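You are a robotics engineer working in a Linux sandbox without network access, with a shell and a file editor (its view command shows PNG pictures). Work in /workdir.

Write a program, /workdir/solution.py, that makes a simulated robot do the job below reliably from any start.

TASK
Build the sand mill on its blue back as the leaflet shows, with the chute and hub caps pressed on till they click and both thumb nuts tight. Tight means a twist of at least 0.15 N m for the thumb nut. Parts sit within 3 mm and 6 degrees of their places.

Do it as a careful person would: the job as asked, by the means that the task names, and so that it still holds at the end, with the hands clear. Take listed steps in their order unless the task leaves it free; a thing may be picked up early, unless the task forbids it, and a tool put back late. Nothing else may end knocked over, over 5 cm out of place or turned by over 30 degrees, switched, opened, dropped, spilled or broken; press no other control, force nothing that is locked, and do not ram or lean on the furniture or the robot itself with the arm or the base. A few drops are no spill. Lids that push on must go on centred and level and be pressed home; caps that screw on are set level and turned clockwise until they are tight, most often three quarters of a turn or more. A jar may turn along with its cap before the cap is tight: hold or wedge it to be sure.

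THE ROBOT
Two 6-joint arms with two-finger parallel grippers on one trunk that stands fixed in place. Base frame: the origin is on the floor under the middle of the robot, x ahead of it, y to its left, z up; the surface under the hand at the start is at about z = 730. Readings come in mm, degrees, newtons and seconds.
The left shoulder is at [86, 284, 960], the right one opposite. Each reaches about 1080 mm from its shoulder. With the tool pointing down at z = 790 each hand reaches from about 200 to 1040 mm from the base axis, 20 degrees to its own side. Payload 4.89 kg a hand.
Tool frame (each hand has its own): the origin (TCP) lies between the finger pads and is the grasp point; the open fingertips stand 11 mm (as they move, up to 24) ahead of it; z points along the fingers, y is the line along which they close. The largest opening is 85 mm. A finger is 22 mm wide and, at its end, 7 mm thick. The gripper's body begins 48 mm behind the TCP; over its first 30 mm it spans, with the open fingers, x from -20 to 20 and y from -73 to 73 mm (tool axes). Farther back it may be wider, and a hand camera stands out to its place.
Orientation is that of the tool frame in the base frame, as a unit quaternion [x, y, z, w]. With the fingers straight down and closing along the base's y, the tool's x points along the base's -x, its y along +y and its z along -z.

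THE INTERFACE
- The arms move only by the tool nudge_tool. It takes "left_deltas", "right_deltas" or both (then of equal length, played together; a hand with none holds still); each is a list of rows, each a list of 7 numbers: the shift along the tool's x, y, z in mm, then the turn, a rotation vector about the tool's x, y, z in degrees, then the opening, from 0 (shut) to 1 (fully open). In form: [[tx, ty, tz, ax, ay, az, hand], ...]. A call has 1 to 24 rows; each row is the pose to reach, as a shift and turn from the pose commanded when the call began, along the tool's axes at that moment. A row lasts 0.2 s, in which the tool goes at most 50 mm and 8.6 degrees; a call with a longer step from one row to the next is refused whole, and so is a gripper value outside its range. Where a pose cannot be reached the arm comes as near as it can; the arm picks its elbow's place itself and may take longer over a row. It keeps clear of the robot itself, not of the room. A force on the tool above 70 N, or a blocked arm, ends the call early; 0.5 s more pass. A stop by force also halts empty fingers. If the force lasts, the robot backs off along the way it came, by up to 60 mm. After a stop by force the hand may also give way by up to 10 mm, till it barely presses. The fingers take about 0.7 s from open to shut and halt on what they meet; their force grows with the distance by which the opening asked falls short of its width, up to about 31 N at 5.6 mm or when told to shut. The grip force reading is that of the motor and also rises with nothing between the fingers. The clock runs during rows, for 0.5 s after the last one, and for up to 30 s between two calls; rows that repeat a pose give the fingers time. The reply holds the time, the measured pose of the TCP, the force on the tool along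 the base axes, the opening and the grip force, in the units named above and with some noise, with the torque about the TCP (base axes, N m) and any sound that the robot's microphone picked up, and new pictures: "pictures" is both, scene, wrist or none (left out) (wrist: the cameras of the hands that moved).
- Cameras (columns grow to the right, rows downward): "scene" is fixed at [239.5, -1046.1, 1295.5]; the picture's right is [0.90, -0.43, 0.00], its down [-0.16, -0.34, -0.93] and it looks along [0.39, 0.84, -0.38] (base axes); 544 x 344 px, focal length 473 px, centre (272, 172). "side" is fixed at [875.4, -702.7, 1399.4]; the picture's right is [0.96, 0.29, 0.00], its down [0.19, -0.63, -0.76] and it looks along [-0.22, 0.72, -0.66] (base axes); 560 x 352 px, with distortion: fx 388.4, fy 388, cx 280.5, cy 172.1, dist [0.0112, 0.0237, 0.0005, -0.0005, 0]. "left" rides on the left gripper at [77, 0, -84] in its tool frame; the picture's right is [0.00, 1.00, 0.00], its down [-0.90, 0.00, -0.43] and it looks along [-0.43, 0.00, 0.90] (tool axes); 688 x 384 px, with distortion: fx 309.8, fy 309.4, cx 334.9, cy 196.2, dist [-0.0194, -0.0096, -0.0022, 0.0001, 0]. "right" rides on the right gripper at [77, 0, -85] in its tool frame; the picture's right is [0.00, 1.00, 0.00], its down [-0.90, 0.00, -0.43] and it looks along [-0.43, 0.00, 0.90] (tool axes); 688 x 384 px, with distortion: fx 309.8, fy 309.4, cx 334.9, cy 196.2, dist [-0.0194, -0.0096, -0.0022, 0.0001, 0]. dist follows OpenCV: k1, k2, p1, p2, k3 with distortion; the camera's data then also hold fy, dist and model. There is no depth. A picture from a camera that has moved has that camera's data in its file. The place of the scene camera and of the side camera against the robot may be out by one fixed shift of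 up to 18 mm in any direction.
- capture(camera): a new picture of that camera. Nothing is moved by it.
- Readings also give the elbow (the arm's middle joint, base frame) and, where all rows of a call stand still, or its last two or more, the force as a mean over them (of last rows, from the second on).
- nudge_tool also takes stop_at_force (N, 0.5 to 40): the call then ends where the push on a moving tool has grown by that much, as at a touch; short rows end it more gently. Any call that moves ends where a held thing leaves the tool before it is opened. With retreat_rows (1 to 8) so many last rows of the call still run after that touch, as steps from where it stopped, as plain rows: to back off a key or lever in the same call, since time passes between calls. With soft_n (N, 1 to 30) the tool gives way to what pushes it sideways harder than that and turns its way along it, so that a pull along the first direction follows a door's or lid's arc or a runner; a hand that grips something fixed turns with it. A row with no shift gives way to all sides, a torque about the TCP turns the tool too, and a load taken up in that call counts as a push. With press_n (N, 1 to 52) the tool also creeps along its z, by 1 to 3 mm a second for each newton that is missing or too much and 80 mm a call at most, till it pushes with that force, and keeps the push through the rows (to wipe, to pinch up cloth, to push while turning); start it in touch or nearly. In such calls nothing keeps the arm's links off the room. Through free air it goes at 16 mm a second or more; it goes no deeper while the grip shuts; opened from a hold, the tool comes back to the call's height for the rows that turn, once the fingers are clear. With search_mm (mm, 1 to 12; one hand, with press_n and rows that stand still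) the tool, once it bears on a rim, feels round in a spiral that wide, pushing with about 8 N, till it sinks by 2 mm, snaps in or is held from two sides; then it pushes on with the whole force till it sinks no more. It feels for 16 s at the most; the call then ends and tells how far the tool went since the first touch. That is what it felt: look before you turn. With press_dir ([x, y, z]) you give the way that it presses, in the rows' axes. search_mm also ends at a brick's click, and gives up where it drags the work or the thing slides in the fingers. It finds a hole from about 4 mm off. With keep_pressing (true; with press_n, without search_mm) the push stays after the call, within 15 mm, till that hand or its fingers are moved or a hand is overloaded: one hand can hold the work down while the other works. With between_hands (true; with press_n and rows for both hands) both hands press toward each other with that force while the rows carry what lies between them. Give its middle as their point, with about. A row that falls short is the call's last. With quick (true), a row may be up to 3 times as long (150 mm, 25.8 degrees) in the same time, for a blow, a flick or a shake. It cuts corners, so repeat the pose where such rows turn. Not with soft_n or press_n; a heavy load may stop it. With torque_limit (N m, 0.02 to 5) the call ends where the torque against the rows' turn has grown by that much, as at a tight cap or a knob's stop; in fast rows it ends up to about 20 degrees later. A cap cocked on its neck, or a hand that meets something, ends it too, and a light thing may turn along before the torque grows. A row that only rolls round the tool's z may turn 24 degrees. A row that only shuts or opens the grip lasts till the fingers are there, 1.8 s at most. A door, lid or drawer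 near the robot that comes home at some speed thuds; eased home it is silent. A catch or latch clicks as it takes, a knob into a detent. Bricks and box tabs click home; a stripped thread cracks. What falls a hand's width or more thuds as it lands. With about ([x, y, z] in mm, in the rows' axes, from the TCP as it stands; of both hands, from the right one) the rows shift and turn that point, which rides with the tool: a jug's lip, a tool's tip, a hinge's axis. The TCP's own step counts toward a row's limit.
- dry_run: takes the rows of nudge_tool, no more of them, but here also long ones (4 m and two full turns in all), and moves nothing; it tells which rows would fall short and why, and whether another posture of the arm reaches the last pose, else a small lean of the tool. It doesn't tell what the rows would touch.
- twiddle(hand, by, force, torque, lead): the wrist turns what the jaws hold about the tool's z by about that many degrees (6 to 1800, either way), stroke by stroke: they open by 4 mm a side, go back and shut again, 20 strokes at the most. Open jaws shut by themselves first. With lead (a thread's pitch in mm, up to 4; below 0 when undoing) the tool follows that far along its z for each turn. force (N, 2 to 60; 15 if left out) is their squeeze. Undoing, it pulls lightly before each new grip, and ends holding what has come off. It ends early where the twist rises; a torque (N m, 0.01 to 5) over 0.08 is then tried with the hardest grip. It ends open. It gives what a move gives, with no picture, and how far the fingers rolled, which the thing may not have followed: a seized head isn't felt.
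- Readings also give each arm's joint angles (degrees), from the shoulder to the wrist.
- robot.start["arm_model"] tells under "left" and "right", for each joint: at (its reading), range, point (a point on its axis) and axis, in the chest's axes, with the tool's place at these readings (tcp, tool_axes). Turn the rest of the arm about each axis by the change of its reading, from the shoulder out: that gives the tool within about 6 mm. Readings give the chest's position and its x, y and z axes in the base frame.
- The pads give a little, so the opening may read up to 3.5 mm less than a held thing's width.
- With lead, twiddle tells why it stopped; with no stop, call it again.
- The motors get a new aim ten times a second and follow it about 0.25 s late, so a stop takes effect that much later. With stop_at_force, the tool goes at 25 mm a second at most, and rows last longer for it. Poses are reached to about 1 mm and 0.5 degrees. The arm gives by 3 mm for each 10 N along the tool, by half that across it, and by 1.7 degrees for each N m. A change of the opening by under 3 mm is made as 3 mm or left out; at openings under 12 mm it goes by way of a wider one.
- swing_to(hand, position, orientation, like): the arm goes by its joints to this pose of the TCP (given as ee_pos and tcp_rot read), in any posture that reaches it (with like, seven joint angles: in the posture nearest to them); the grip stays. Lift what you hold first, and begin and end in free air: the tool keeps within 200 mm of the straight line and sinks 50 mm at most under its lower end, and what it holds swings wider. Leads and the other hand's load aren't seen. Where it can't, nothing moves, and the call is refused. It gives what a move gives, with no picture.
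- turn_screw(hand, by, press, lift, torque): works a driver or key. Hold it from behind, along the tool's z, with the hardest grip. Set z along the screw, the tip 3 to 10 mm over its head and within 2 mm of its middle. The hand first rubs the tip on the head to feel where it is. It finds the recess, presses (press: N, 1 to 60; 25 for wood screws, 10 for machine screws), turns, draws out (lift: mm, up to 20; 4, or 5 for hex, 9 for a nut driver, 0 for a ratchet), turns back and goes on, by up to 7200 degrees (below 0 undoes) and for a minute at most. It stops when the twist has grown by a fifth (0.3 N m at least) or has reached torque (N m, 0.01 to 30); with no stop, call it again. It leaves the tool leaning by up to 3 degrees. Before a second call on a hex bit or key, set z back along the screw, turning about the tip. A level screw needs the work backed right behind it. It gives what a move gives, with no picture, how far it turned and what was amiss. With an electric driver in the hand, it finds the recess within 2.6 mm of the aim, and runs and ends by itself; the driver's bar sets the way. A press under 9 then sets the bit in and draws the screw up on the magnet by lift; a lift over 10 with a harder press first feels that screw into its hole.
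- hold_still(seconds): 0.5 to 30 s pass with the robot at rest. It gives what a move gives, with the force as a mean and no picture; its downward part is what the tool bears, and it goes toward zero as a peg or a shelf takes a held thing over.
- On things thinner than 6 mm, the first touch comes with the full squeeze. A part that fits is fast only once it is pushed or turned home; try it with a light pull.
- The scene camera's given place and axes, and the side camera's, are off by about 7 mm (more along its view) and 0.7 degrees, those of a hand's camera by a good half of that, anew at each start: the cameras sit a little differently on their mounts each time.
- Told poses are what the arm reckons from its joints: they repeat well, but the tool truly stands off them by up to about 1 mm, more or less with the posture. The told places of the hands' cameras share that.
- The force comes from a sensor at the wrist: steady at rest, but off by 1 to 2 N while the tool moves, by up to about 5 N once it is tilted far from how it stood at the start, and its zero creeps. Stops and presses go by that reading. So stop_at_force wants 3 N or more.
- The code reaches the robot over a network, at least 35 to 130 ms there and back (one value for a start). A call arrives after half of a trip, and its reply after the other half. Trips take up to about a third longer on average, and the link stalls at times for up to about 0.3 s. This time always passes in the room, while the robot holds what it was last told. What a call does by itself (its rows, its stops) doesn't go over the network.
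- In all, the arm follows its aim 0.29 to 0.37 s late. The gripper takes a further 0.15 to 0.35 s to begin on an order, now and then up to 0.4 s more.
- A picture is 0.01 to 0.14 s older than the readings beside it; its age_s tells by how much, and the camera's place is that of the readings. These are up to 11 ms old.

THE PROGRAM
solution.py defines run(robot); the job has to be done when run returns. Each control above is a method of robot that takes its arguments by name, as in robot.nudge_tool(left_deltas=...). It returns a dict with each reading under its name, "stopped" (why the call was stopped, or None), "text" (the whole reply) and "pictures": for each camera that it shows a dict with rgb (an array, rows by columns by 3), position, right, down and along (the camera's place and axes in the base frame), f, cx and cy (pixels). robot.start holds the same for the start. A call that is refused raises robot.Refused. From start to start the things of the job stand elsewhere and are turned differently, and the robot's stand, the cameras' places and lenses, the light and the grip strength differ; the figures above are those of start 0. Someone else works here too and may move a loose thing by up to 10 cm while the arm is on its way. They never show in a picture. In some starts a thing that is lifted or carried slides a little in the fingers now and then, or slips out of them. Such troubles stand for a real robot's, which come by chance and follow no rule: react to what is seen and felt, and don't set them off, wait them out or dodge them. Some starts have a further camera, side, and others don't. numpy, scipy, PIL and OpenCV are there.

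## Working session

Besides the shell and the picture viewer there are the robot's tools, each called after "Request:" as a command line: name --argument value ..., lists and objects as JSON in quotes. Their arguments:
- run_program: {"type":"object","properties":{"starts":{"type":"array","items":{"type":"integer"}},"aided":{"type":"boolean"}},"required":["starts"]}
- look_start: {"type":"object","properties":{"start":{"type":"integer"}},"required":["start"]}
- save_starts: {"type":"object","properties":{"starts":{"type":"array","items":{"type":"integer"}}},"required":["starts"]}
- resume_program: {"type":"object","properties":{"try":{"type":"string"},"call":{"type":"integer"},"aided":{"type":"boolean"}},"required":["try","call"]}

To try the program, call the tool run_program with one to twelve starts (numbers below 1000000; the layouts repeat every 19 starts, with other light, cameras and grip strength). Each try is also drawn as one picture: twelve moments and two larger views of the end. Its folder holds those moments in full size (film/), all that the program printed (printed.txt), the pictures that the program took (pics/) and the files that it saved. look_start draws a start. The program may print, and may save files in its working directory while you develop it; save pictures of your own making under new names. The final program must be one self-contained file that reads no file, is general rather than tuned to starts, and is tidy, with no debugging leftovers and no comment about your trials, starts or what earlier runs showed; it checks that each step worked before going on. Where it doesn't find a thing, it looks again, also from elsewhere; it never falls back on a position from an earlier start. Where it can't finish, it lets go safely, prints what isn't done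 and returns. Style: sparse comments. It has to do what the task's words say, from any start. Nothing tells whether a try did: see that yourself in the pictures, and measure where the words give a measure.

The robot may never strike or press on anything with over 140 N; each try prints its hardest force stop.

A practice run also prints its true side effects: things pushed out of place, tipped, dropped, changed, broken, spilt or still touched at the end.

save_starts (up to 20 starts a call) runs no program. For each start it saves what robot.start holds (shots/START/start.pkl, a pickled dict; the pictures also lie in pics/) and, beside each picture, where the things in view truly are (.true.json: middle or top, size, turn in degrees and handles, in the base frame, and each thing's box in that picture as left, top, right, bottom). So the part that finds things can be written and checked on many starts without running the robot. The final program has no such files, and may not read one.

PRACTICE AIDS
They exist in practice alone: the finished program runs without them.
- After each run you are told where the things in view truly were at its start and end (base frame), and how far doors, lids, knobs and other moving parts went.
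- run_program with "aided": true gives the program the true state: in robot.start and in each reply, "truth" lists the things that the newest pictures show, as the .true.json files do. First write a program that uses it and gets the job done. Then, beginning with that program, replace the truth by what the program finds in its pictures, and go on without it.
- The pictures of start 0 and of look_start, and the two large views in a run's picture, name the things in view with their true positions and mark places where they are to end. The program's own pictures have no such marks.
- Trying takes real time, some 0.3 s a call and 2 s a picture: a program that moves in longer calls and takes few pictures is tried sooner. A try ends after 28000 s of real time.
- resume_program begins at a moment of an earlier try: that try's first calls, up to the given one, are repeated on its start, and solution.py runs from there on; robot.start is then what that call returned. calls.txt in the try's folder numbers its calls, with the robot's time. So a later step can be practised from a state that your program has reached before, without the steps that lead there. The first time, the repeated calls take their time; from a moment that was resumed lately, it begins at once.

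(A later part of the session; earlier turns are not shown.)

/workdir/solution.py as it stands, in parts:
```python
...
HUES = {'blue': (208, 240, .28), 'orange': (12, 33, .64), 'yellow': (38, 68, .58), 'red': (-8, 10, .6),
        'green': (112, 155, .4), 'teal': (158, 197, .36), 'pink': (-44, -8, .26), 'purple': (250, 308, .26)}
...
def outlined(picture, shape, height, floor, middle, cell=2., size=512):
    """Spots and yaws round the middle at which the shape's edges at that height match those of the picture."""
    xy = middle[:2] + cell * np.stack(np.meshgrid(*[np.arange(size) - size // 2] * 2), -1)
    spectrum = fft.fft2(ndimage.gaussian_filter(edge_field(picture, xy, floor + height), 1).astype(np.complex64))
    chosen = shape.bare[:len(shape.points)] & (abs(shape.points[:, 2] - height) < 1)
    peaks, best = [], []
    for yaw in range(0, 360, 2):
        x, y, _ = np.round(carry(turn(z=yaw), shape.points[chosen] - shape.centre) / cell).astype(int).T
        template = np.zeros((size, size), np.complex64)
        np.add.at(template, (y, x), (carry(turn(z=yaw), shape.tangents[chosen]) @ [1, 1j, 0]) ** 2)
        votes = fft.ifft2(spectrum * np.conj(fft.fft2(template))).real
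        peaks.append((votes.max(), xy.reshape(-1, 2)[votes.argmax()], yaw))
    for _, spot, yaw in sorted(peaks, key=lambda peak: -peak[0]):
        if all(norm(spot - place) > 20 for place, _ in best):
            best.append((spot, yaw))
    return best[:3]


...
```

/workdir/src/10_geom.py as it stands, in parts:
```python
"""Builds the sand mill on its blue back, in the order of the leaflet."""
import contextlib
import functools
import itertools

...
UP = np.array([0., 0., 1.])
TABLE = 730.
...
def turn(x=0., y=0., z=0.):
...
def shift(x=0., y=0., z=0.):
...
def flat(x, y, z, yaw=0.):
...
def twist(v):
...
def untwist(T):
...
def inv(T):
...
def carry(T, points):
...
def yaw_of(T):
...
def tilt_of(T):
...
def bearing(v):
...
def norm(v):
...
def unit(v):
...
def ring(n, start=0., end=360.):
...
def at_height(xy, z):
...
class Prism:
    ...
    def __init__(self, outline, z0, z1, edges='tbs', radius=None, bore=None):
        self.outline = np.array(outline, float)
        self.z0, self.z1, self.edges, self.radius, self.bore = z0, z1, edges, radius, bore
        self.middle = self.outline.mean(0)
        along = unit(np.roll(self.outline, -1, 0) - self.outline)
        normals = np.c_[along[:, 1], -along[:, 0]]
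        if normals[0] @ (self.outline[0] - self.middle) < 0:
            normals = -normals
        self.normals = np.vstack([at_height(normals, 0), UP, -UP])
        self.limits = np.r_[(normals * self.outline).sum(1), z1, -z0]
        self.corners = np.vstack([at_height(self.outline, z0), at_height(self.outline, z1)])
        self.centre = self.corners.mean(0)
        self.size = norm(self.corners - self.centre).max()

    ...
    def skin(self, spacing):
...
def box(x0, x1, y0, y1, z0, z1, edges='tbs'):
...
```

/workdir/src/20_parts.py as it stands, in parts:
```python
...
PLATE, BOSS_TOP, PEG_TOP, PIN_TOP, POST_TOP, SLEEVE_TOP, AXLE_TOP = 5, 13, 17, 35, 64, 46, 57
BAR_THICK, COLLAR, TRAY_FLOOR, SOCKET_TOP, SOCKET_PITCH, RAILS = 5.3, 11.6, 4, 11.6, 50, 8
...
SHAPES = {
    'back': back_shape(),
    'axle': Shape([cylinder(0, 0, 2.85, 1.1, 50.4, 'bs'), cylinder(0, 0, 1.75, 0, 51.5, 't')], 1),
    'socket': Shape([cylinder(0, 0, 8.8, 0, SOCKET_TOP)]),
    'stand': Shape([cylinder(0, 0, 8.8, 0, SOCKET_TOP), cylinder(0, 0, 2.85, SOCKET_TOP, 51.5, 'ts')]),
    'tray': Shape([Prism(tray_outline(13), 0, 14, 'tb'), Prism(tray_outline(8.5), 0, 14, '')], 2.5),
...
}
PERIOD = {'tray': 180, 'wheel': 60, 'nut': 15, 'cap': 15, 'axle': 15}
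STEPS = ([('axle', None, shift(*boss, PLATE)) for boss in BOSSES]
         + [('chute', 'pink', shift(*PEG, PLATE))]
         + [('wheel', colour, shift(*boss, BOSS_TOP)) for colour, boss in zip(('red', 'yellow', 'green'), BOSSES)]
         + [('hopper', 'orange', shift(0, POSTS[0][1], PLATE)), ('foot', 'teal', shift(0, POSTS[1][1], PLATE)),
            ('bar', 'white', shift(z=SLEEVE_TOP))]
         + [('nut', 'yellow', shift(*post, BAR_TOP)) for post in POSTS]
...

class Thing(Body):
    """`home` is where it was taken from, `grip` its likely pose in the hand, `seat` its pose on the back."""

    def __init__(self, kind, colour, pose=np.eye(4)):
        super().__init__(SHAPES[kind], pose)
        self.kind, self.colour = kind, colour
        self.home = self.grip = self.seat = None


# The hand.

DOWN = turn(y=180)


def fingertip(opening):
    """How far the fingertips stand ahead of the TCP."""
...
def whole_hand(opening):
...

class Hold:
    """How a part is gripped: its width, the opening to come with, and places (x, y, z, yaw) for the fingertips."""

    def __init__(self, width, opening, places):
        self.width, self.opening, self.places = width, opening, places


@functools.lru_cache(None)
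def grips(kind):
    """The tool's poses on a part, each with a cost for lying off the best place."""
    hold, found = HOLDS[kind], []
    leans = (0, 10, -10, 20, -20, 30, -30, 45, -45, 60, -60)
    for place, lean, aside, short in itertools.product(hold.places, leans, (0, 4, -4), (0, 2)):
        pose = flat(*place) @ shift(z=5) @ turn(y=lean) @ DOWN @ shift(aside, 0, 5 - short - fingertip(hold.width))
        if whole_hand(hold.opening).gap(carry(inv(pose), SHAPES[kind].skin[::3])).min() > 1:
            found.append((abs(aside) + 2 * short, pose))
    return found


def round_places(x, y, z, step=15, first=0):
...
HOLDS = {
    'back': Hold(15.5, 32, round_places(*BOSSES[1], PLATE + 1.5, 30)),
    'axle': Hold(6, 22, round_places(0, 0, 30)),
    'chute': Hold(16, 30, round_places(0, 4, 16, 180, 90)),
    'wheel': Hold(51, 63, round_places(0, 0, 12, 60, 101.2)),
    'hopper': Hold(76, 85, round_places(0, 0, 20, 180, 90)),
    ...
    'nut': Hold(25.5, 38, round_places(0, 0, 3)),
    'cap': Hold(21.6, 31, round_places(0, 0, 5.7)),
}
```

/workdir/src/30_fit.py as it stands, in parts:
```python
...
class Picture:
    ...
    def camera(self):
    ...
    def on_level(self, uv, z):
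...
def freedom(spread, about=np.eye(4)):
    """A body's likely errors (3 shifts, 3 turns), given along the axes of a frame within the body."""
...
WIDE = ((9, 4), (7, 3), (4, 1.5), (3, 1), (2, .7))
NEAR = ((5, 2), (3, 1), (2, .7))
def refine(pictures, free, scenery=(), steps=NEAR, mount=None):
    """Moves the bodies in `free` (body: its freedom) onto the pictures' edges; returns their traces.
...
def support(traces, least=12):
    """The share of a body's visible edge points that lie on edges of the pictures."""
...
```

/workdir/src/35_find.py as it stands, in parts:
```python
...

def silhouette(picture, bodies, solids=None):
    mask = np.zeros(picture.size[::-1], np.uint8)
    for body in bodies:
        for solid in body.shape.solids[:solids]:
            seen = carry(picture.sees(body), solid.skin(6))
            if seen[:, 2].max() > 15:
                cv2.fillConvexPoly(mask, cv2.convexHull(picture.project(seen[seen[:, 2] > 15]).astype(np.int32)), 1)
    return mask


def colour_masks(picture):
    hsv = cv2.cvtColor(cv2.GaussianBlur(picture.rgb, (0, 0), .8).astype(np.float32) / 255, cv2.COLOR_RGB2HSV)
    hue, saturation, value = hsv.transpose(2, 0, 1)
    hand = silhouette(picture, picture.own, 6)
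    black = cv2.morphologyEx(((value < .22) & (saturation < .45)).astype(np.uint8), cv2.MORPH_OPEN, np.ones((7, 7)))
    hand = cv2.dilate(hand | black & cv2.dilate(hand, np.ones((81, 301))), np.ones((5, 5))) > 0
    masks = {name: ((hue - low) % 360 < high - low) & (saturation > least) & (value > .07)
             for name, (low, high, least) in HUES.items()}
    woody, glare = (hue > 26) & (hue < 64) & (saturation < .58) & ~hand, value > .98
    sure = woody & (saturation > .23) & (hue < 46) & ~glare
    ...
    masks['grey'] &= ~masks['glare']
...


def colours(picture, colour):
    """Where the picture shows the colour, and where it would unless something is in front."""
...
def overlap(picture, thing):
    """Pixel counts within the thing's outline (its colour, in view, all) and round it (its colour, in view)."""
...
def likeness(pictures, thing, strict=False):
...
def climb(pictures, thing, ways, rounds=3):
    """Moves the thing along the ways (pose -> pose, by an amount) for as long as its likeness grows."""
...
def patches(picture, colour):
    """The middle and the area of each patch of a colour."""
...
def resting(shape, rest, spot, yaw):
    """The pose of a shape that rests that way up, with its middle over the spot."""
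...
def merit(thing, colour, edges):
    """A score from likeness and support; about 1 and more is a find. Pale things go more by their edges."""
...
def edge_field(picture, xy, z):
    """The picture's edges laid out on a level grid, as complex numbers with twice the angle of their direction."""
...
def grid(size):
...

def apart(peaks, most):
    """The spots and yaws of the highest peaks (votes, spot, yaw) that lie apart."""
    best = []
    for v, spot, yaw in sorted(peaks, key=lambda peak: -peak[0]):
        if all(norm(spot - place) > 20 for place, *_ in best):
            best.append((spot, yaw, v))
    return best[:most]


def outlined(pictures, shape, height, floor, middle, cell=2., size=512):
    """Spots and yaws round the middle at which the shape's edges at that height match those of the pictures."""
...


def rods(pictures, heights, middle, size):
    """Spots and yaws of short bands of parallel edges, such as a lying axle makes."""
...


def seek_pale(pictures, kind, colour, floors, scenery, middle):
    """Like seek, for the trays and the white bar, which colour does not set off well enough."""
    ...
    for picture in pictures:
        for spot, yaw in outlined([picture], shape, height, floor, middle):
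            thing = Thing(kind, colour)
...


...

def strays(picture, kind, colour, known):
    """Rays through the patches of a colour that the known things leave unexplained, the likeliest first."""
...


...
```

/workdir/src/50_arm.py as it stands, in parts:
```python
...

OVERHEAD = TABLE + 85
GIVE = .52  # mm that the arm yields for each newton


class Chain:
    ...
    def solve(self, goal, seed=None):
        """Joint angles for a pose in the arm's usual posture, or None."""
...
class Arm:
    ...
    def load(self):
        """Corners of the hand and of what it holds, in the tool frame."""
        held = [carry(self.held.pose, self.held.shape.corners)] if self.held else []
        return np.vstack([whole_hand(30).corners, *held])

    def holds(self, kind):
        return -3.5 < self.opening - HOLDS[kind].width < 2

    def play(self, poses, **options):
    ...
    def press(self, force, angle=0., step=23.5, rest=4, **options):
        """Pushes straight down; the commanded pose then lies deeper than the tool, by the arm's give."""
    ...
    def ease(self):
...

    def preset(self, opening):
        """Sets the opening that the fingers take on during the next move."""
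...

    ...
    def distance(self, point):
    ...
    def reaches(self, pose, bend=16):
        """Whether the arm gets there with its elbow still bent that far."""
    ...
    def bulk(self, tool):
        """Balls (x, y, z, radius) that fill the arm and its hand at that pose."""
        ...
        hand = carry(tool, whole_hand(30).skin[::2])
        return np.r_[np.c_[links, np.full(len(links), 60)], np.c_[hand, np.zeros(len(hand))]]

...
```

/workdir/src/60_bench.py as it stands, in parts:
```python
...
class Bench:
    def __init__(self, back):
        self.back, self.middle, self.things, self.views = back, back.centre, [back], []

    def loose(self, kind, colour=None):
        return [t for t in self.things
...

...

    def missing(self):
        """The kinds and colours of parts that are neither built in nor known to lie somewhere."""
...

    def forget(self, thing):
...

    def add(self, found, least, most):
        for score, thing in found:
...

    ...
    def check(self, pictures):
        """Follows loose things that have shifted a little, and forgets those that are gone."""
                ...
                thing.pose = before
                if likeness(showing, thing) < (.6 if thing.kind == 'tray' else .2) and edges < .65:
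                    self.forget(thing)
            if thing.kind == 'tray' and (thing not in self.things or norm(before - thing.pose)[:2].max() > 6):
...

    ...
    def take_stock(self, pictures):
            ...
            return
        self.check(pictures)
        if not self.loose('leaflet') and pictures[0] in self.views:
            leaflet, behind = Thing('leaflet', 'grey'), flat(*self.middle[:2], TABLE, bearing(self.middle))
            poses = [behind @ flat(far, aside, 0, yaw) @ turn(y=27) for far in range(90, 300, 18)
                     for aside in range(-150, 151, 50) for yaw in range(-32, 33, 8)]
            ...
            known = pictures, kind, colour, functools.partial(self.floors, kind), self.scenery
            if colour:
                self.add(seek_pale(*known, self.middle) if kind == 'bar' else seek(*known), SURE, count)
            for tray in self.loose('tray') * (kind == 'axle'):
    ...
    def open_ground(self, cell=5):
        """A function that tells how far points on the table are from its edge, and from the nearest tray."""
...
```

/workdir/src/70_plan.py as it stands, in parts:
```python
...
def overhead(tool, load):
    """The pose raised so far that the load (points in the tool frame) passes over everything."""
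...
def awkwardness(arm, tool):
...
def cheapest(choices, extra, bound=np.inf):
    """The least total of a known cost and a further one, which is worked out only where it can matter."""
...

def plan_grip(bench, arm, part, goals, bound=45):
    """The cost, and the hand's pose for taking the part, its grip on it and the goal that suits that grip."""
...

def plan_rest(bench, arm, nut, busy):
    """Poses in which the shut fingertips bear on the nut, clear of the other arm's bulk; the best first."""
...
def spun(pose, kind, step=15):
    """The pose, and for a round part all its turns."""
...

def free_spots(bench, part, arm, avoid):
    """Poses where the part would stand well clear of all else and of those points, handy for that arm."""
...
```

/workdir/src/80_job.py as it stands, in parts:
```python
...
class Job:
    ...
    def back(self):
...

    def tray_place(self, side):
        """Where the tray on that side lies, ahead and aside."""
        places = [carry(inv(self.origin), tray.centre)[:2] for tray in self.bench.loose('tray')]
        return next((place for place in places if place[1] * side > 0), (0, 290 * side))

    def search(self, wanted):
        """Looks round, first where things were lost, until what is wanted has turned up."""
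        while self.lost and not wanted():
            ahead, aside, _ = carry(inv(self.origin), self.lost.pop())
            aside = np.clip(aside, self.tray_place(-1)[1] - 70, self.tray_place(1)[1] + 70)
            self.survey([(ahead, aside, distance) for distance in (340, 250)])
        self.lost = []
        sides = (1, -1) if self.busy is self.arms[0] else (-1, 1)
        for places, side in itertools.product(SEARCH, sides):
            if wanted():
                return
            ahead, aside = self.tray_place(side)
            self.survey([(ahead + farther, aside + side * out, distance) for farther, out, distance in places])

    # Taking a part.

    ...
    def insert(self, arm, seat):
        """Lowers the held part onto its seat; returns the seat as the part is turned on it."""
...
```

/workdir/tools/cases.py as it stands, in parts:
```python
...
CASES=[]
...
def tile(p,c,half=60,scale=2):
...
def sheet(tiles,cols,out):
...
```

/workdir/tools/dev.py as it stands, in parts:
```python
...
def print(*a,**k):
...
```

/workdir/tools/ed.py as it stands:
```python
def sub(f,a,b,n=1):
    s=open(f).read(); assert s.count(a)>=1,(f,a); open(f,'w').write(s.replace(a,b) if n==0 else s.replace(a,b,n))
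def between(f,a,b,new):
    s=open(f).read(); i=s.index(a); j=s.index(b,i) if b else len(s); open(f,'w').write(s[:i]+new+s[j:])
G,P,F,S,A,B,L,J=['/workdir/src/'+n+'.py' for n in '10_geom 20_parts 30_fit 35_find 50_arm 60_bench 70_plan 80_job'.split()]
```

```bash
cd /workdir && cat > /tmp/e1.py <<'E'
exec(open('tools/ed.py').read())
sub(G,"import contextlib\n","import contextlib\nimport copy\n")
sub(S,"def silhouette(picture, bodies, solids=None):","def silhouette(picture, bodies, solids=slice(None)):")
sub(S,"body.shape.solids[:solids]","body.shape.solids[solids]")
sub(S,"silhouette(picture, picture.own, 6)","silhouette(picture, picture.own, slice(6))")
sub(S,"""    for v, spot, yaw in sorted(peaks, key=lambda peak: -peak[0]):
        if all(norm(spot - place) > 20 for place, *_ in best):
            best.append((spot, yaw, v))""","""    for _, spot, yaw in sorted(peaks, key=lambda peak: -peak[0]):
        if all(norm(spot - place) > 20 for place, _ in best):
            best.append((spot, yaw))""")
between(S,"def strays(",None,'''# Finding a part that has fallen, and may lie any way up.

def strays(picture, kind, colour, known):
    """Points on the patches of a colour that the known things leave unexplained."""
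    shown, open_view = colours(picture, colour)
    same = [t for t in known if t.colour == colour and not t.hand or t.kind == 'leaflet']
    free = cv2.dilate(silhouette(picture, same), np.ones((7, 7))) == 0
    picture.masks[colour], picture.masks[colour,] = shown & free, open_view & free
    found, thing = [], Thing(kind, colour)
    for middle, area in patches(picture, colour):
        thing.pose = shift(*picture.on_level(middle, TABLE + 15)[0] - thing.shape.centre)
        if .25 < area / (overlap(picture, thing)[2] + 1) < 3:
            found.append(thing.centre)
    return found


def without(picture, known):
    """The picture with the edges of the known things blotted out, save those of the back's plate."""
    parts = [t for t in known if not t.hand and t.kind != 'back']
    mask = silhouette(picture, parts) | silhouette(picture, [t for t in known if t.kind == 'back'], slice(1, None))
    picture = copy.copy(picture)
    picture.slopes = [image * (cv2.dilate(mask, np.ones((5, 5))) == 0)[..., None] for image in picture.slopes]
    return picture


def pale_poses(pictures, kind, spot, known, size):
    """Poses in which the white bar or an axle may be lying round the spot."""
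    shape, pictures = SHAPES[kind], [without(picture, known) for picture in pictures]
    if kind == 'bar':
        return [resting(shape, np.eye(4), [*xy, z], yaw) for z in TABLE + np.array([3, 13])
                for xy, yaw in outlined(pictures, shape, BAR_THICK, z, spot, size=2 * size)]
    return [flat(*point, yaw) @ turn(y=90) @ shift(*-shape.centre)
            for point, yaw in rods(pictures, TABLE + np.array([3, 7, 11]), spot, size)]


def hints(pictures, kind, colour, spot, known):
    """Points at which wide views may show the part, the likeliest first."""
    if colour in HUES:
        points = [point for picture in pictures for point in strays(picture, kind, colour, known)]
        points.sort(key=lambda point: norm(point - spot))
    else:
        points = [carry(pose, SHAPES[kind].centre) for pose in pale_poses(pictures, kind, spot, known, 384)]
    return [point for i, point in enumerate(points) if all(norm(point - other) > 25 for other in points[:i])]


def attitudes(kind):
    """All ways up, some 20 degrees apart."""
    return [turn(z=yaw) @ turn(y=tilt) @ turn(z=roll) for tilt in np.linspace(0, 180, 9)
            for yaw in np.arange(0, 360, 22.5 / (np.sin(np.radians(tilt)) + .01))
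            for roll in range(0, PERIOD.get(kind, 360), 20)]


def coloured_poses(pictures, thing, spot, known):
    """Poses near the spot in which the thing fills the patches of its colour in views from several sides."""
    across, sums = .01 * np.eye(3), .01 * spot
    for picture in pictures:
        for point in sorted(strays(picture, thing.kind, thing.colour, known), key=lambda p: norm(p - spot))[:1]:
            ray = unit(point - picture.camera[:3, 3])
            off_ray = np.eye(3) - np.outer(ray, ray)
            across, sums = across + off_ray, sums + off_ray @ point
    centre, middle = np.linalg.solve(across, sums), shift(*thing.shape.centre)
    ways = [lambda pose, a, way=way: pose @ middle @ twist(a * way) @ inv(middle)
            for way in np.diag([1.5 + thing.shape.size / 15] * 3 + [10] * 3)]

    def score(pose):
        thing.pose = pose
        return likeness(pictures, thing)
    ranked = sorted((shift(*centre) @ T @ inv(middle) for T in attitudes(thing.kind)), key=score, reverse=True)
    starts, poses = [], []
    for up in (1, -1):
        thing.pose = next(pose for pose in ranked if pose[2, 2] * up > .99)
        climb(pictures, thing, ways[:3] + ways[5:])
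        poses.append(thing.pose)
    for pose in ranked:
        turns = (inv(other) @ pose for other in starts)
        if len(starts) < 10 and all((tilt_of(T) if thing.kind in PERIOD else norm(untwist(T)[3:])) > 35 for T in turns):
            thing.pose = pose
            climb(pictures, thing, ways)
            starts, poses = starts + [pose], poses + [thing.pose]
    return poses


def locate(pictures, kind, colour, spot, known):
    """The part near the spot, in the pose that explains most edges of close views; with its score."""
    thing, results = Thing(kind, colour), []
    middle = shift(*thing.shape.centre)
    if colour in HUES:
        poses = coloured_poses(pictures, thing, spot, known)
    else:
        tilts = [turn(y=tilt) if kind == 'axle' else turn(x=tilt / 2) for tilt in (0, -12, 12)]
        poses = [pose @ middle @ tilt @ inv(middle) for pose in pale_poses(pictures, kind, spot, known, 120)
                 for tilt in tilts]
    for thing.pose in poses:
        for steps in (WIDE[kind != 'bar':4], NEAR):
            traces = refine(pictures, {thing: freedom([3, 3, 3, 6, 6, 6], middle)}, known, steps)[thing]
        hits = np.concatenate([t.hits() for t in traces] + [np.zeros(0)])
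        alike = likeness(pictures, thing) if colour in HUES else .5
        if carry(thing.pose, thing.shape.corners)[:, 2].min() > TABLE - 3:
            results.append((alike * (hits.sum() - .6 * len(hits)), merit(thing, alike, support(traces)), thing.pose))
    _, score, thing.pose = max(results, key=lambda r: r[0], default=(0, 0, thing.pose))
    return score, thing
''')
E
python3 /tmp/e1.py && cat > /tmp/t1.py <<'E'
import sys,time; sys.path.insert(0,'tools')
from cases import *
for i,(run,kind,col,n0,n1,spot,tr) in enumerate(CASES):
    if kind not in('axle','bar'): continue
    p,T=load(run,n0); known=[t for t in T if t.kind!='tray']; t0=time.time()
    h=hints([p],kind,col,np.array(spot),known); d=[round(norm(x[:2]-tr['centre'][:2])) for x in h]; t1=time.time()
    ps=[load(run,n)[0] for n in range(n0+1,n1+1)]
    s,t=locate(ps,kind,col,np.array(tr['centre'])+[5,-6,0],known)
    print(i,kind,d,f'{t1-t0:.1f}s score {s:.2f}',(t.centre-tr['centre']).round(1),f"tilt {tilt_of(t.pose):.0f}/{tr['tilt']} {time.time()-t1:.1f}s")
E
python3 /tmp/t1.py
```

```text
1 axle [1, 180, 205, 146] 7.7s score 0.73 [-39.7 -26.9  -0.9] tilt 88/90 3.0s
3 axle [202, 187, 153, 141] 8.7s score 0.89 [ 2.3 -1.3 -0.2] tilt 85/90 3.3s
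5 axle [3, 207, 61, 147] 8.8s score 0.72 [18.  23.4  4. ] tilt 81/90 3.2s
7 bar [6, 340, 48, 97] 4.2s score 1.29 [0.2 0.  0.6] tilt 4/4 5.8s
14 axle [2, 152, 169, 91] 8.1s score 0.78 [ 1.2 -0.4 -1.6] tilt 88/79 3.3s
16 axle [220, 120, 140, 98] 8.2s score 0.81 [ 0.8 -1.6 -3.2] tilt 91/90 3.2s
18 axle [105, 151, 0, 92] 8.0s score 0.80 [21.9 39.9 -3.4] tilt 91/90 3.2s
21 bar [4, 92, 102] 4.3s score 1.30 [ 0.3 -0.8  0.1] tilt 7/7 5.8s
28 axle [4, 123, 148, 146] 8.1s score 0.94 [21.3 19.  -4.4] tilt 90/90 3.4s
30 axle [1, 34, 177, 208] 7.8s score 0.85 [ -2.5 -34.8   4.3] tilt 90/90 3.2s
32 axle [156, 183, 3, 218] 7.8s score 0.80 [ 0.2 -1.7 -1.5] tilt 87/90 3.3s
35 bar [7, 57, 111] 4.3s score 1.28 [ 0.1 -0.   0.7] tilt 12/13 6.0s
42 axle [2, 165, 167, 51] 8.1s score 0.77 [-17.7 -19.9  -1.9] tilt 95/82 3.4s
44 axle [142, 2, 171, 123] 8.2s score 0.90 [ 0.3  0.  -2.1] tilt 91/90 3.4s
46 axle [1, 49, 87, 169] 8.2s score 0.90 [ 27.5 -18.   -4.4] tilt 90/90 3.3s
49 bar [7, 43, 104] 4.5s score 1.34 [ 0.1 -0.2  0.3] tilt 1/1 5.6s
```

```bash
cd /workdir && cat > /tmp/t2.py <<'E'
import sys,time; sys.path.insert(0,'tools')
from cases import *
tiles=[]
for i in (1,3,14,16,28,42):
    run,kind,col,n0,n1,spot,tr=CASES[i]
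    for n in range(n0+1,n1+1):
        p=load(run,n)[0]; tiles.append(tile(p,tr['centre'],55,2.2))
sheet(tiles,6,'v/s.png')
E
python3 /tmp/t2.py
```

```text
(no output)
```

View /workdir/v/s.png

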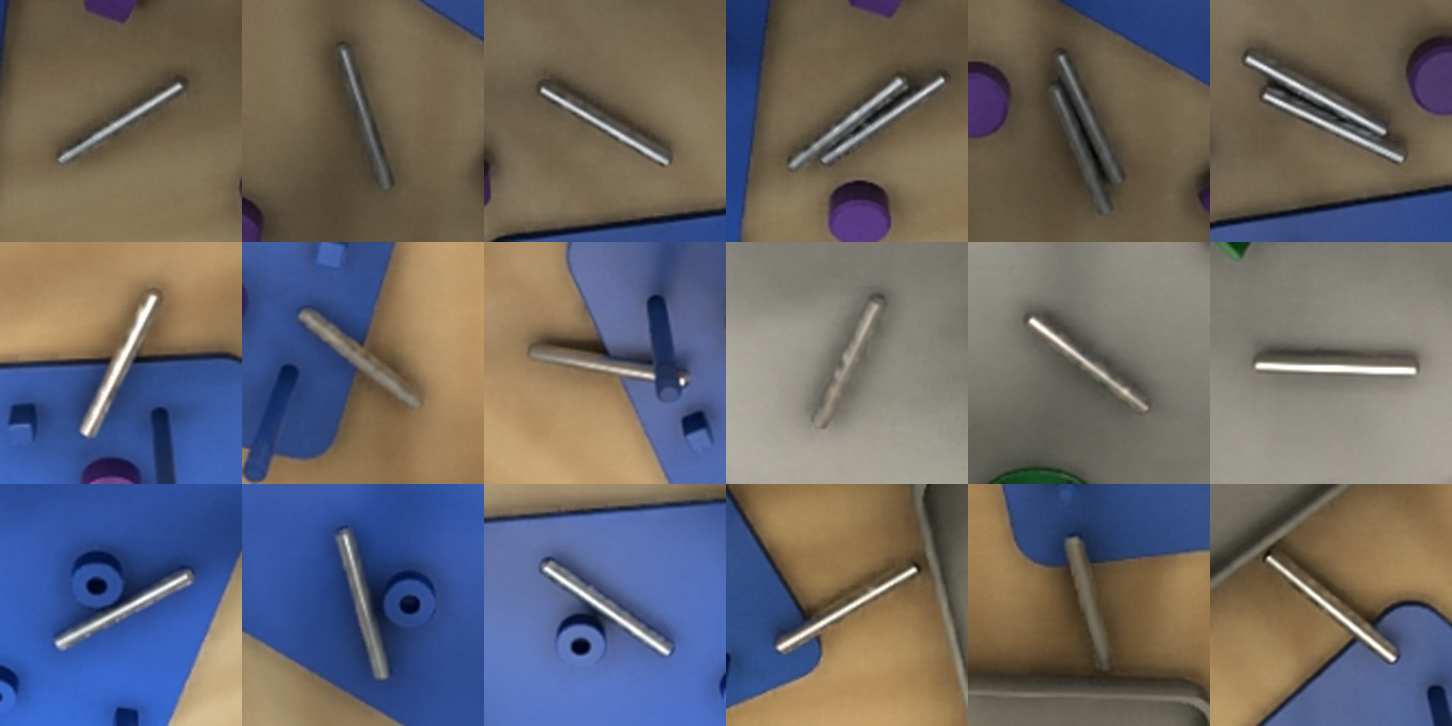

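```bash
cd /workdir && cat > /tmp/t3.py <<'E'
import sys,time; sys.path.insert(0,'tools')
from cases import *
def odd(p):
    bg=cv2.medianBlur(p.rgb,41).astype(np.float32); im=cv2.GaussianBlur(p.rgb.astype(np.float32),(0,0),.6)
    d=np.log(im+15)-np.log(bg+15); m=d.mean(2,keepdims=True)
    e=(m[...,0]**2+9*((d-m)**2).sum(2))/.15**2
    return (e/(1+e)).astype(np.float32)
if __name__=='__main__':
  tiles=[]
  for i in (1,3,14,16,28,42):
    run,kind,col,n0,n1,spot,tr=CASES[i]
    for n in range(n0+1,n1+1):
        p=load(run,n)[0]; p.rgb=(np.dstack([odd(p)]*3)*255).astype(np.uint8); tiles.append(tile(p,tr['centre'],55,2.2))
  sheet(tiles,6,'v/s.png')
E
python3 /tmp/t3.py
```

```text
(no output)
```

View /workdir/v/s.png

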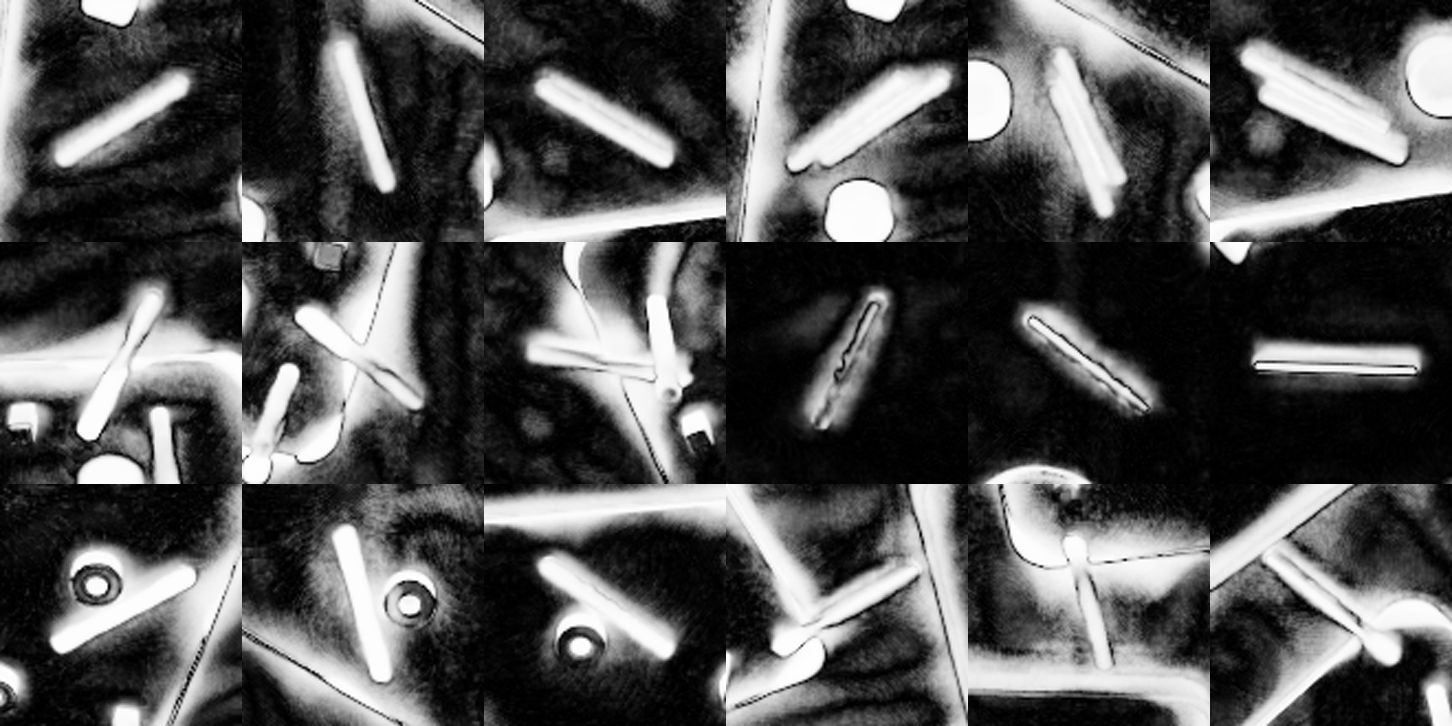

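```bash
cd /workdir && cat > /tmp/e2.py <<'E'
exec(open('tools/ed.py').read())
between(S,"def apart(","def outlined(",'''def apart(peaks, most):
    """The highest peaks (votes, spot, yaw) that lie apart."""
    best = []
    for peak in sorted(peaks, key=lambda peak: -peak[0]):
        if all(norm(peak[1] - other[1]) > 20 for other in best):
            best.append(peak)
    return best[:most]


''')
s=open(S).read(); i=s.index("def rods("); j=s.index("def seek_pale("); rods=s[i:j]; open(S,'w').write(s[:i]+s[j:])
sub(S,"for spot, yaw in outlined([picture]","for _, spot, yaw in outlined([picture]")
between(S,"def pale_poses(","def attitudes(",'''def rods(pictures, middle, known, size):
    """Votes, places and yaws of short bands of parallel edges, such as a lying axle makes."""
    pictures, peaks = [without(picture, known) for picture in pictures], []
    for z, yaw in itertools.product(TABLE + np.array([3, 7, 11]), range(0, 180, 4)):
        xy = middle[:2] + grid(size) @ turn(z=yaw)[:2, :2].T
        along = np.mean([np.maximum(edge_field(picture, xy, z).real, 0) for picture in pictures], 0)
        pieces = cv2.blur(along, (13, 7))
        band = [np.roll(pieces, k, 1) for k in (-18, -6, 6, 18)]
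        ends, sides = [np.roll(pieces, k, 1) for k in (-34, 34)], [np.roll(np.mean(band, 0), k, 0) for k in (-9, 9)]
        votes = (np.mean(band, 0) + np.min(band, 0) - np.sum(ends, 0) - np.mean(sides, 0))[15:-15, 35:-35]
        peaks.append((votes.max(), np.r_[xy[15:-15, 35:-35].reshape(-1, 2)[votes.argmax()], z], yaw))
    return apart(peaks, 4)


def bar_poses(pictures, spot, known, size):
    shape, pictures = SHAPES['bar'], [without(picture, known) for picture in pictures]
    return [resting(shape, np.eye(4), [*xy, z], yaw) for z in TABLE + np.array([3, 13])
            for _, xy, yaw in outlined(pictures, shape, BAR_THICK, z, spot, size=size)]


def hints(pictures, kind, colour, spot, known):
    """Points at which wide views may show the part, the likeliest first."""
    if kind == 'axle':
        points = [point for _, point, _ in rods(pictures, spot, known, 384)]
    elif kind == 'bar':
        points = [carry(pose, SHAPES[kind].centre) for pose in bar_poses(pictures, spot, known, 512)]
    else:
        points = [point for picture in pictures for point in strays(picture, kind, colour, known)]
        points.sort(key=lambda point: norm(point - spot))
    return [point for i, point in enumerate(points) if all(norm(point - other) > 25 for other in points[:i])]


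''')
between(S,"def locate(","    for thing.pose in poses:\n        for steps",'''def locate(pictures, kind, colour, spot, known):
    """The part near the spot, in the pose that explains most edges of close views; with its score."""
    thing, results = Thing(kind, colour), []
    middle = shift(*thing.shape.centre)
    if kind == 'axle':
        votes, point, yaw = rods(pictures, spot, known, 120)[0]
        return votes, Thing(kind, colour, flat(*point, yaw) @ turn(y=90) @ inv(middle))
    if kind == 'bar':
        poses = [pose @ middle @ turn(x=tilt) @ inv(middle) for pose in bar_poses(pictures, spot, known, 256)
                 for tilt in (0, -6, 6)]
    else:
        poses = coloured_poses(pictures, thing, spot, known)
''')
sub(S,"alike = likeness(pictures, thing) if colour in HUES else .5","alike = .5 if kind == 'bar' else likeness(pictures, thing)")
E
python3 /tmp/e2.py && cat > /tmp/t1.py <<'E'
import sys,time; sys.path.insert(0,'tools')
from cases import *
for i,(run,kind,col,n0,n1,spot,tr) in enumerate(CASES):
    if kind not in('axle',): continue
    p,T=load(run,n0); known=[t for t in T if t.kind!='tray']
    ps=[load(run,n)[0] for n in range(n0+1,n1+1)]
    R=rods(ps,np.array(tr['centre'])+[5,-6,0],known,120); v,pt,yaw=R[0]
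    print(i,[round(r[0],2) for r in R],'err along/across/z',(turn(z=-yaw)[:3,:3]@(pt-tr['centre'])).round(1),yaw,tr)
E
python3 /tmp/t1.py
```

```text
1 [np.float64(1.25), np.float64(0.82), np.float64(0.54), np.float64(0.53)] err along/across/z [-1.3  1.1  0. ] 108 {'centre': [732.0, 167.0, 733.0], 'yaw': 17.0, 'tilt': 90}
3 [np.float64(0.97), np.float64(0.8), np.float64(0.64), np.float64(0.34)] err along/across/z [-0.4  0.6  0. ] 112 {'centre': [729.0, 156.0, 733.0], 'yaw': -158.0, 'tilt': 90}
5 [np.float64(1.21), np.float64(0.55), np.float64(0.42), np.float64(0.35)] err along/across/z [-2.8  0.2  0. ] 124 {'centre': [769.0, 214.0, 733.0], 'yaw': -144.0, 'tilt': 90}
14 [np.float64(0.97), np.float64(0.71), np.float64(0.59), np.float64(0.36)] err along/across/z [ 0.2 -0.2 -1. ] 128 {'centre': [746.0, 68.0, 738.0], 'yaw': -156.0, 'tilt': 79}
16 [np.float64(1.21), np.float64(0.15), np.float64(0.14), np.float64(0.1)] err along/across/z [-0.7  0.4  0. ] 140 {'centre': [734.0, 204.0, 737.0], 'yaw': 50.0, 'tilt': 90}
18 [np.float64(1.2), np.float64(1.2), np.float64(0.54), np.float64(0.5)] err along/across/z [ 0.6 -0.4  0. ] 112 {'centre': [713.0, 164.0, 737.0], 'yaw': -158.0, 'tilt': 90}
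28 [np.float64(1.45), np.float64(0.62), np.float64(0.61), np.float64(0.37)] err along/across/z [-1.2 -0.8 -1. ] 92 {'centre': [757.0, -6.0, 738.0], 'yaw': -178.0, 'tilt': 90}
30 [np.float64(1.15), np.float64(0.75), np.float64(0.48), np.float64(0.26)] err along/across/z [-0.2  0.4  0. ] 72 {'centre': [671.0, 176.0, 737.0], 'yaw': 161.0, 'tilt': 90}
32 [np.float64(1.22), np.float64(0.39), np.float64(0.13), np.float64(0.13)] err along/across/z [-0.7  0.7  0. ] 120 {'centre': [722.0, 323.0, 737.0], 'yaw': -151.0, 'tilt': 90}
42 [np.float64(1.22), np.float64(0.57), np.float64(0.52), np.float64(0.47)] err along/across/z [-2.  -0.4  1. ] 104 {'centre': [772.0, 208.0, 736.0], 'yaw': -150.0, 'tilt': 82}
44 [np.float64(1.41), np.float64(0.56), np.float64(0.12), np.float64(0.09)] err along/across/z [-0.7  0.1 -1. ] 68 {'centre': [748.0, 87.0, 738.0], 'yaw': 159.0, 'tilt': 90}
46 [np.float64(1.51), np.float64(0.49), np.float64(0.15), np.float64(0.09)] err along/across/z [-0.5 -0.3  3. ] 96 {'centre': [783.0, 120.0, 738.0], 'yaw': -176.0, 'tilt': 90}
```

```bash
cd /workdir && cat > /tmp/e3.py <<'E'
exec(open('tools/ed.py').read())
# parts
sub(P,"""PERIOD = {'tray': 180, 'wheel': 60, 'nut': 15, 'cap': 15, 'axle': 15}
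""","""PERIOD = {'tray': 180, 'wheel': 60, 'nut': 15, 'cap': 15, 'axle': 15}
# The parts that are the same either way up, and how others can lie on their sides.
FLIPS = {kind: shift(z=SHAPES[kind].high[2]) @ turn(y=180) for kind in ('axle', 'hopper', 'foot')}
SIDES = {'axle': [turn(y=90)], 'cap': [turn(y=90)], 'nut': [turn(y=90)], 'chute': [turn(y=-90), turn(x=-90)],
         'wheel': [turn(y=98) @ turn(z=-101.2)]}
""")
between(P,"class Thing(Body):","# The hand.",'''class Thing(Body):
    """`home` is where it was taken from, `grip` its likely pose in the hand, `seat` its pose on the back.

    A `tumbled` part does not stand upright on a floor; a `perched` one has to be set down before it is built in."""

    def __init__(self, kind, colour, pose=np.eye(4)):
        super().__init__(SHAPES[kind], pose)
        self.kind, self.colour = kind, colour
        self.home = self.grip = self.seat = self.goal = self.hold = self.taker = None
        self.tumbled = self.perched = False


''')
sub(P,'''class Hold:''','''# The hand's corners, and a ring that takes in the wrist however it is rolled.
HAND = np.vstack([whole_hand(30).corners, at_height(160 * ring(8), -242)])


class Hold:''')
sub(P,'''        self.width, self.opening, self.places = width, opening, places
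''','''        self.width, self.opening, self.places = width, opening, places
        self.least = max(width - 4, width / 3)
''')
sub(P,"(0, 4, -4), (0, 2)):","(0, 4, -4), shorts):")
sub(P,"    leans = (0, 10, -10, 20, -20, 30, -30, 45, -45, 60, -60)\n","    leans, shorts = (0, 10, -10, 20, -20, 30, -30, 45, -45, 60, -60), (0, .7 if kind == 'cap' else 2)\n")
sub(P,"""round_places(0, 0, 5.7)),
}""","""round_places(0, 0, 4.3)),
}


def spare(width, x, y, yaw, heights):
    return Hold(width, min(width + 12, 85), [(x, y, z, yaw) for z in heights])


# Holds for tumbled parts; their places are those that have to lie between the pads.
SPARE_HOLDS = {
    'axle': [spare(6, 0, 0, 0, (26, 36, 45))],
    'chute': [spare(*across, (5, 17, 29)) for across in
              ((16, 0, 2, 90), (16, -3, 0, 0), (32, 5, -8.2, 0), (38, 2.6, -8, 33), (2.7, 11, -19, 114))],
    'wheel': [spare(51, 0, 0, 101.2, (8, 20))],
    'hopper': [spare(*across, (6, 20, 34)) for across in ((76, 0, 0, 90), (13.8, 31, 0, 0))],
    'foot': [spare(*across, (6, 20, 34)) for across in ((76, 0, 0, 90), (13.8, 31, 0, 90), (4.8, 0, -11.55, 0))],
    'bar': [spare(14.8, x, y, yaw, (3,)) for x, y, _, yaw in HOLDS['bar'].places[::2]],
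    'nut': [spare(25.5, 0, 0, 0, (9,))],
    'cap': [spare(21.6, 0, 0, 0, (4.5,))],
}
""")
# arm
sub(A,"return np.vstack([whole_hand(30).corners, *held])","return np.vstack([HAND, *held])")
sub(A,'''    def holds(self, kind):
        return -3.5 < self.opening - HOLDS[kind].width < 2
''','''    def holds(self, hold):
        return hold.least < self.opening < hold.width + 2
''')
sub(A,'''    def preset(self, opening):''','''    def touch_down(self):
        self.press(3)
        self.ease()

    def preset(self, opening):''')
# bench
between(B,"    def __init__(self, back):","    def loose(",'''    """`origin` is where the back lay at first; its x points away from the robot."""

    def __init__(self, back):
        self.back, self.things, self.lost, self.views = back, [back], [], []
        self.origin = flat(*back.pose[:3, 3], bearing(back.centre))

''')
sub(B,"    def missing(self):",'''    def tray_place(self, side):
        """Where the tray on that side lies, ahead and aside."""
        places = [carry(inv(self.origin), tray.centre)[:2] for tray in self.loose('tray')]
        return next((place for place in places if place[1] * side > 0), (0, 290 * side))

    def leaflet_gap(self, points):
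        behind = box(0, 200, -210, 210, 0, 297)
        return min([behind.gap(carry(inv(t.pose), points)).min() for t in self.loose('leaflet')] + [np.inf])

    def admits(self, arm, tool):
        """Whether the arm's wrist stays over the place of work, and clear of the table and what is on it."""
        balls = arm.bulk(tool)
        balls = balls[(balls[:, 3] > 0) & (abs(norm(balls[:, :3] - tool[:3, 3]) - 265) < 65), :3]
        ahead, aside, height = carry(inv(self.origin), balls).T
        low = balls[height < LINK + 70, :2]
        return (self.tray_place(-1)[1] - 325 < aside.min() - LINK and aside.max() + LINK < self.tray_place(1)[1] + 325
                and ahead.max() + LINK < 300 and height.min() > LINK + 20 and self.leaflet_gap(balls) > LINK + 10
                and all((norm(low - t.centre[:2]) > LINK + t.shape.size).all() for t in self.scenery if not t.hand))

    def missing(self):''')
sub(A,"OVERHEAD = TABLE + 85\n","OVERHEAD = TABLE + 85\nLINK = 60  # the radius of the arm's links\n")
sub(A,"np.full(len(links), 60)","np.full(len(links), LINK)")
sub(B,"    def add(self, found, least, most):",'''    def lose(self, thing):
        """Forgets a thing; a part is noted, to be looked for where it was last."""
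        self.forget(thing)
        if thing.kind != 'tray':
            self.lost.append(Thing('axle', None, thing.pose) if thing.kind == 'stand' else thing)

    def judge(self, part):
        """Works out how a part that was found again rests, and sets it flat on its floor if it nearly is."""
        kind, floors = part.kind, self.floors(part.kind, part.centre)
        if kind in FLIPS and part.pose[2, 2] < 0:
            part.pose = part.pose @ FLIPS[kind]
        if PERIOD.get(kind) == 15:
            part.pose = part.pose @ turn(z=bearing(part.pose[2]))
        floor = min(floors, key=lambda floor: abs(floor - part.pose[2, 3]))
        part.tumbled = tilt_of(part.pose) > 3.5 or abs(part.pose[2, 3] - floor) > 3 or kind == 'axle'
        part.perched = part.tumbled and kind != 'bar'
        if not part.tumbled:
            part.pose = resting(part.shape, np.eye(4), [*part.centre[:2], floor], yaw_of(part.pose))
        elif kind == 'axle':
            ends, gap = carry(part.pose, [(0, 0, 0), part.shape.high * UP]), part.centre[2] - floor - 3
            part.perched = abs(gap) > 3.5 or any(self.floor(end) != floor for end in ends)
            part.pose = shift(z=-min(gap, 0) if part.perched else -gap) @ part.pose

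    def add(self, found, least, most):''')
sub(B,"""edges < .65:
                    self.forget(thing)""","""edges < .65:
                    self.lose(thing)""")
sub(B,"""Thing('leaflet', 'grey'), flat(*self.middle[:2], TABLE, bearing(self.middle))
            poses = [behind @""","""Thing('leaflet', 'grey')
            poses = [self.origin @""")
sub(B,"leaflet, behind = Thing","leaflet = Thing")
sub(B,"""        self.check(pictures)
        if not self.loose('leaflet')""","""        self.check(pictures)
        middle = self.origin[:3, 3]
        if not self.loose('leaflet')""")
sub(B,"self.middle","middle",0)
sub(B,"""            if colour:
                self.add(""","""            if colour and not any((t.kind, t.colour) == (kind, colour) for t in self.lost):
                self.add(""")
# plan
between(L,"def plan_grip(","def plan_rest(",'''def way_in(tool):
    """The steepest way up in the plane of the fingers, for each mm of height."""
    way = UP - tool[:3, 1] * tool[2, 1]
    return way / way[2]


def usual_grips(part):
    """For a part that stands upright: costs, the hand's poses, its grips and their hold."""
    hold = HOLDS[part.kind]
    tip = shift(z=fingertip(hold.width))
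    for askew in (0, 6, -6)[:1 if part.kind in PERIOD else 3]:
        swing = tip @ turn(x=askew) @ inv(tip)
        for cost, grip in grips(part.kind):
            tool = part.pose @ grip @ swing
            if tool[2, 2] < -.65 and abs(tool[2, 1]) < .2:
                yield cost + abs(askew), tool, grip, hold


def spare_grips(bench, part, goal):
    """Likewise for a tumbled part, with the fingertips over the floor both where it lies and at the goal."""
    clearance = .3 if part.kind == 'axle' else 1.
    floors = [bench.floor(carry(pose, part.shape.centre)) + clearance for pose in (part.pose, goal)]
    poses = spun(part.pose, part.kind, PERIOD.get(part.kind))
    poses += [pose @ FLIPS[part.kind] for pose in poses if part.kind in FLIPS]
    for pose, hold, side in itertools.product(poses, SPARE_HOLDS[part.kind], (0, 180)):
        tips = np.vstack([s.corners for opening in (hold.width, hold.opening) for s in whole_hand(opening).solids[:2]])
        for pivot in (flat(*place) @ turn(z=side) for place in hold.places):
            up = (pose @ pivot)[2, :3]
            if abs(up[1]) > .55 or abs((goal @ pivot)[2, 1]) > .1:
                continue
            for lean, aside in itertools.product(range(-50, 51, 10), (0, 4, -4, 8, -8)):
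                grip = pivot @ turn(y=bearing(up[::-2]) + lean) @ DOWN @ shift(aside, 0, 5 - fingertip(hold.width))
                if (goal @ grip)[2, 2] > -.3:
                    continue
                short = max(0, *((carry(tool, tips)[:, 2].min() - floor) / tool[2, 2]
                                 for tool, floor in zip((pose @ grip, goal @ grip), floors)))
                margin, grip = min(5 - short, 11 - abs(aside)), grip @ shift(z=-short)
                if margin > 1.4:
                    yield 20 / margin + 20 * abs(up[1]), pose @ grip, grip, hold


def gets_round(bench, part, tool, hold, skins):
    """Whether the open fingers can come down round a tumbled part, and then shut on nothing but its hold."""
    own = carry(part.pose, part.shape.skin)
    return (whole_hand(hold.width + 2).gap(carry(inv(tool), own)).min() > 0 and
            all(bench.room(shift(*height * way_in(tool)) @ tool, hold.opening, np.r_[own, skins]) > .8
                for height in (0, 8, 16, 28)))


def plan_grip(bench, arm, part, goals, bound):
    """The cost, and the hand's pose for taking the part, its grip and hold, and the goal that suits that grip."""
    skins, known = bench.skins(part), {}
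    skins = skins[np.min([norm(skins - pose[:3, 3]) for pose in [part.pose] + goals[::6]], 0) < 330]

    def tightness(tool, grip, hold, bound):
        key = hold, *np.round(10 * tool[:3] + .01).flat
        if key not in known:
            room = bench.room(tool, hold.opening, skins)
            known[key] = [25 / min(room, 7) - 25 / 7 if room > .8 else np.inf, None]
        cost, reached = known[key]
        if cost < bound and reached is None:
            load = np.vstack([HAND, carry(inv(grip), part.shape.corners)])
            reached = known[key][1] = (arm.reaches(tool) and (tool[2, 2] < -.82 or bench.admits(arm, tool))
                                       and arm.reaches(overhead(tool, load)))
        return cost if reached else np.inf

    def placing(grip, hold, bound):
        tools = [(goal, goal @ grip) for goal in goals]
        return cheapest([(awkwardness(arm, tool), (goal, tool)) for goal, tool in tools
                         if part.tumbled or tool[2, 2] < -.45],
                        lambda choice, left: (tightness(choice[1], grip, hold, 3 * left) / 3, choice[0]), bound)

    def taking(choice, bound):
        tool, grip, hold = choice
        cost = tightness(tool, grip, hold, bound)
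        if cost >= bound or part.tumbled and not gets_round(bench, part, tool, hold, skins):
            return np.inf, None
        more, goal = placing(grip, hold, bound - cost)
        return np.inf if goal is None else cost + more, (*choice, goal)

    choices = spare_grips(bench, part, goals[0]) if part.tumbled else usual_grips(part)
    return cheapest([(cost + awkwardness(arm, choice[0]), choice) for cost, *choice in choices], taking, bound)


''')
between(L,"def free_spots(",None,'''def free_spots(bench, part, arm, avoid, rest=np.eye(4)):
    """Poses where the part would rest that way up, clear of all else and of those points, handy for that arm."""
    skins, gaps, spots = cKDTree(np.vstack([bench.skins(part), avoid])[:, :2]), bench.open_ground(), []
    turned = [resting(part.shape, rest, (0, 0, 0), yaw) for yaw in range(0, 360, 30)]
    outlines = np.array([carry(pose, part.shape.skin[::7]) for pose in turned])
    for x, y in itertools.product(range(-420, 421, 30), repeat=2):
        spot = bench.back.pose[:3, 3] + [x, y, 0]
        spot[2] = bench.floor(spot)
        if not 350 < arm.distance(spot) < 860 or skins.query(spot[:2])[0] < 10 or spot[2] == TABLE + PLATE:
            continue
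        rooms = skins.query((spot + outlines)[..., :2])[0].min(1)
        if spot[2] == TABLE:
            rooms = np.minimum(rooms, gaps(spot + outlines)[0].min(1) - 15) - 5
        spots += [(norm(spot - part.centre) / 40 - min(room, 30 + 20 * part.tumbled), shift(*spot) @ pose)
                  for room, pose in zip(rooms, turned) if room > 8 and norm(spot - part.centre) > 40]
    return [pose for _, pose in sorted(spots, key=lambda s: s[0])[:60]]
''')
E
python3 /tmp/e3.py && grep -n "def spun" -A3 src/70_plan.py
```

```text
128:def spun(pose, kind, step=15):
129-    """The pose, and for a round part all its turns."""
130-    return [pose @ turn(z=yaw) for yaw in range(0, 360, step if kind in PERIOD else 360)]
131-
```

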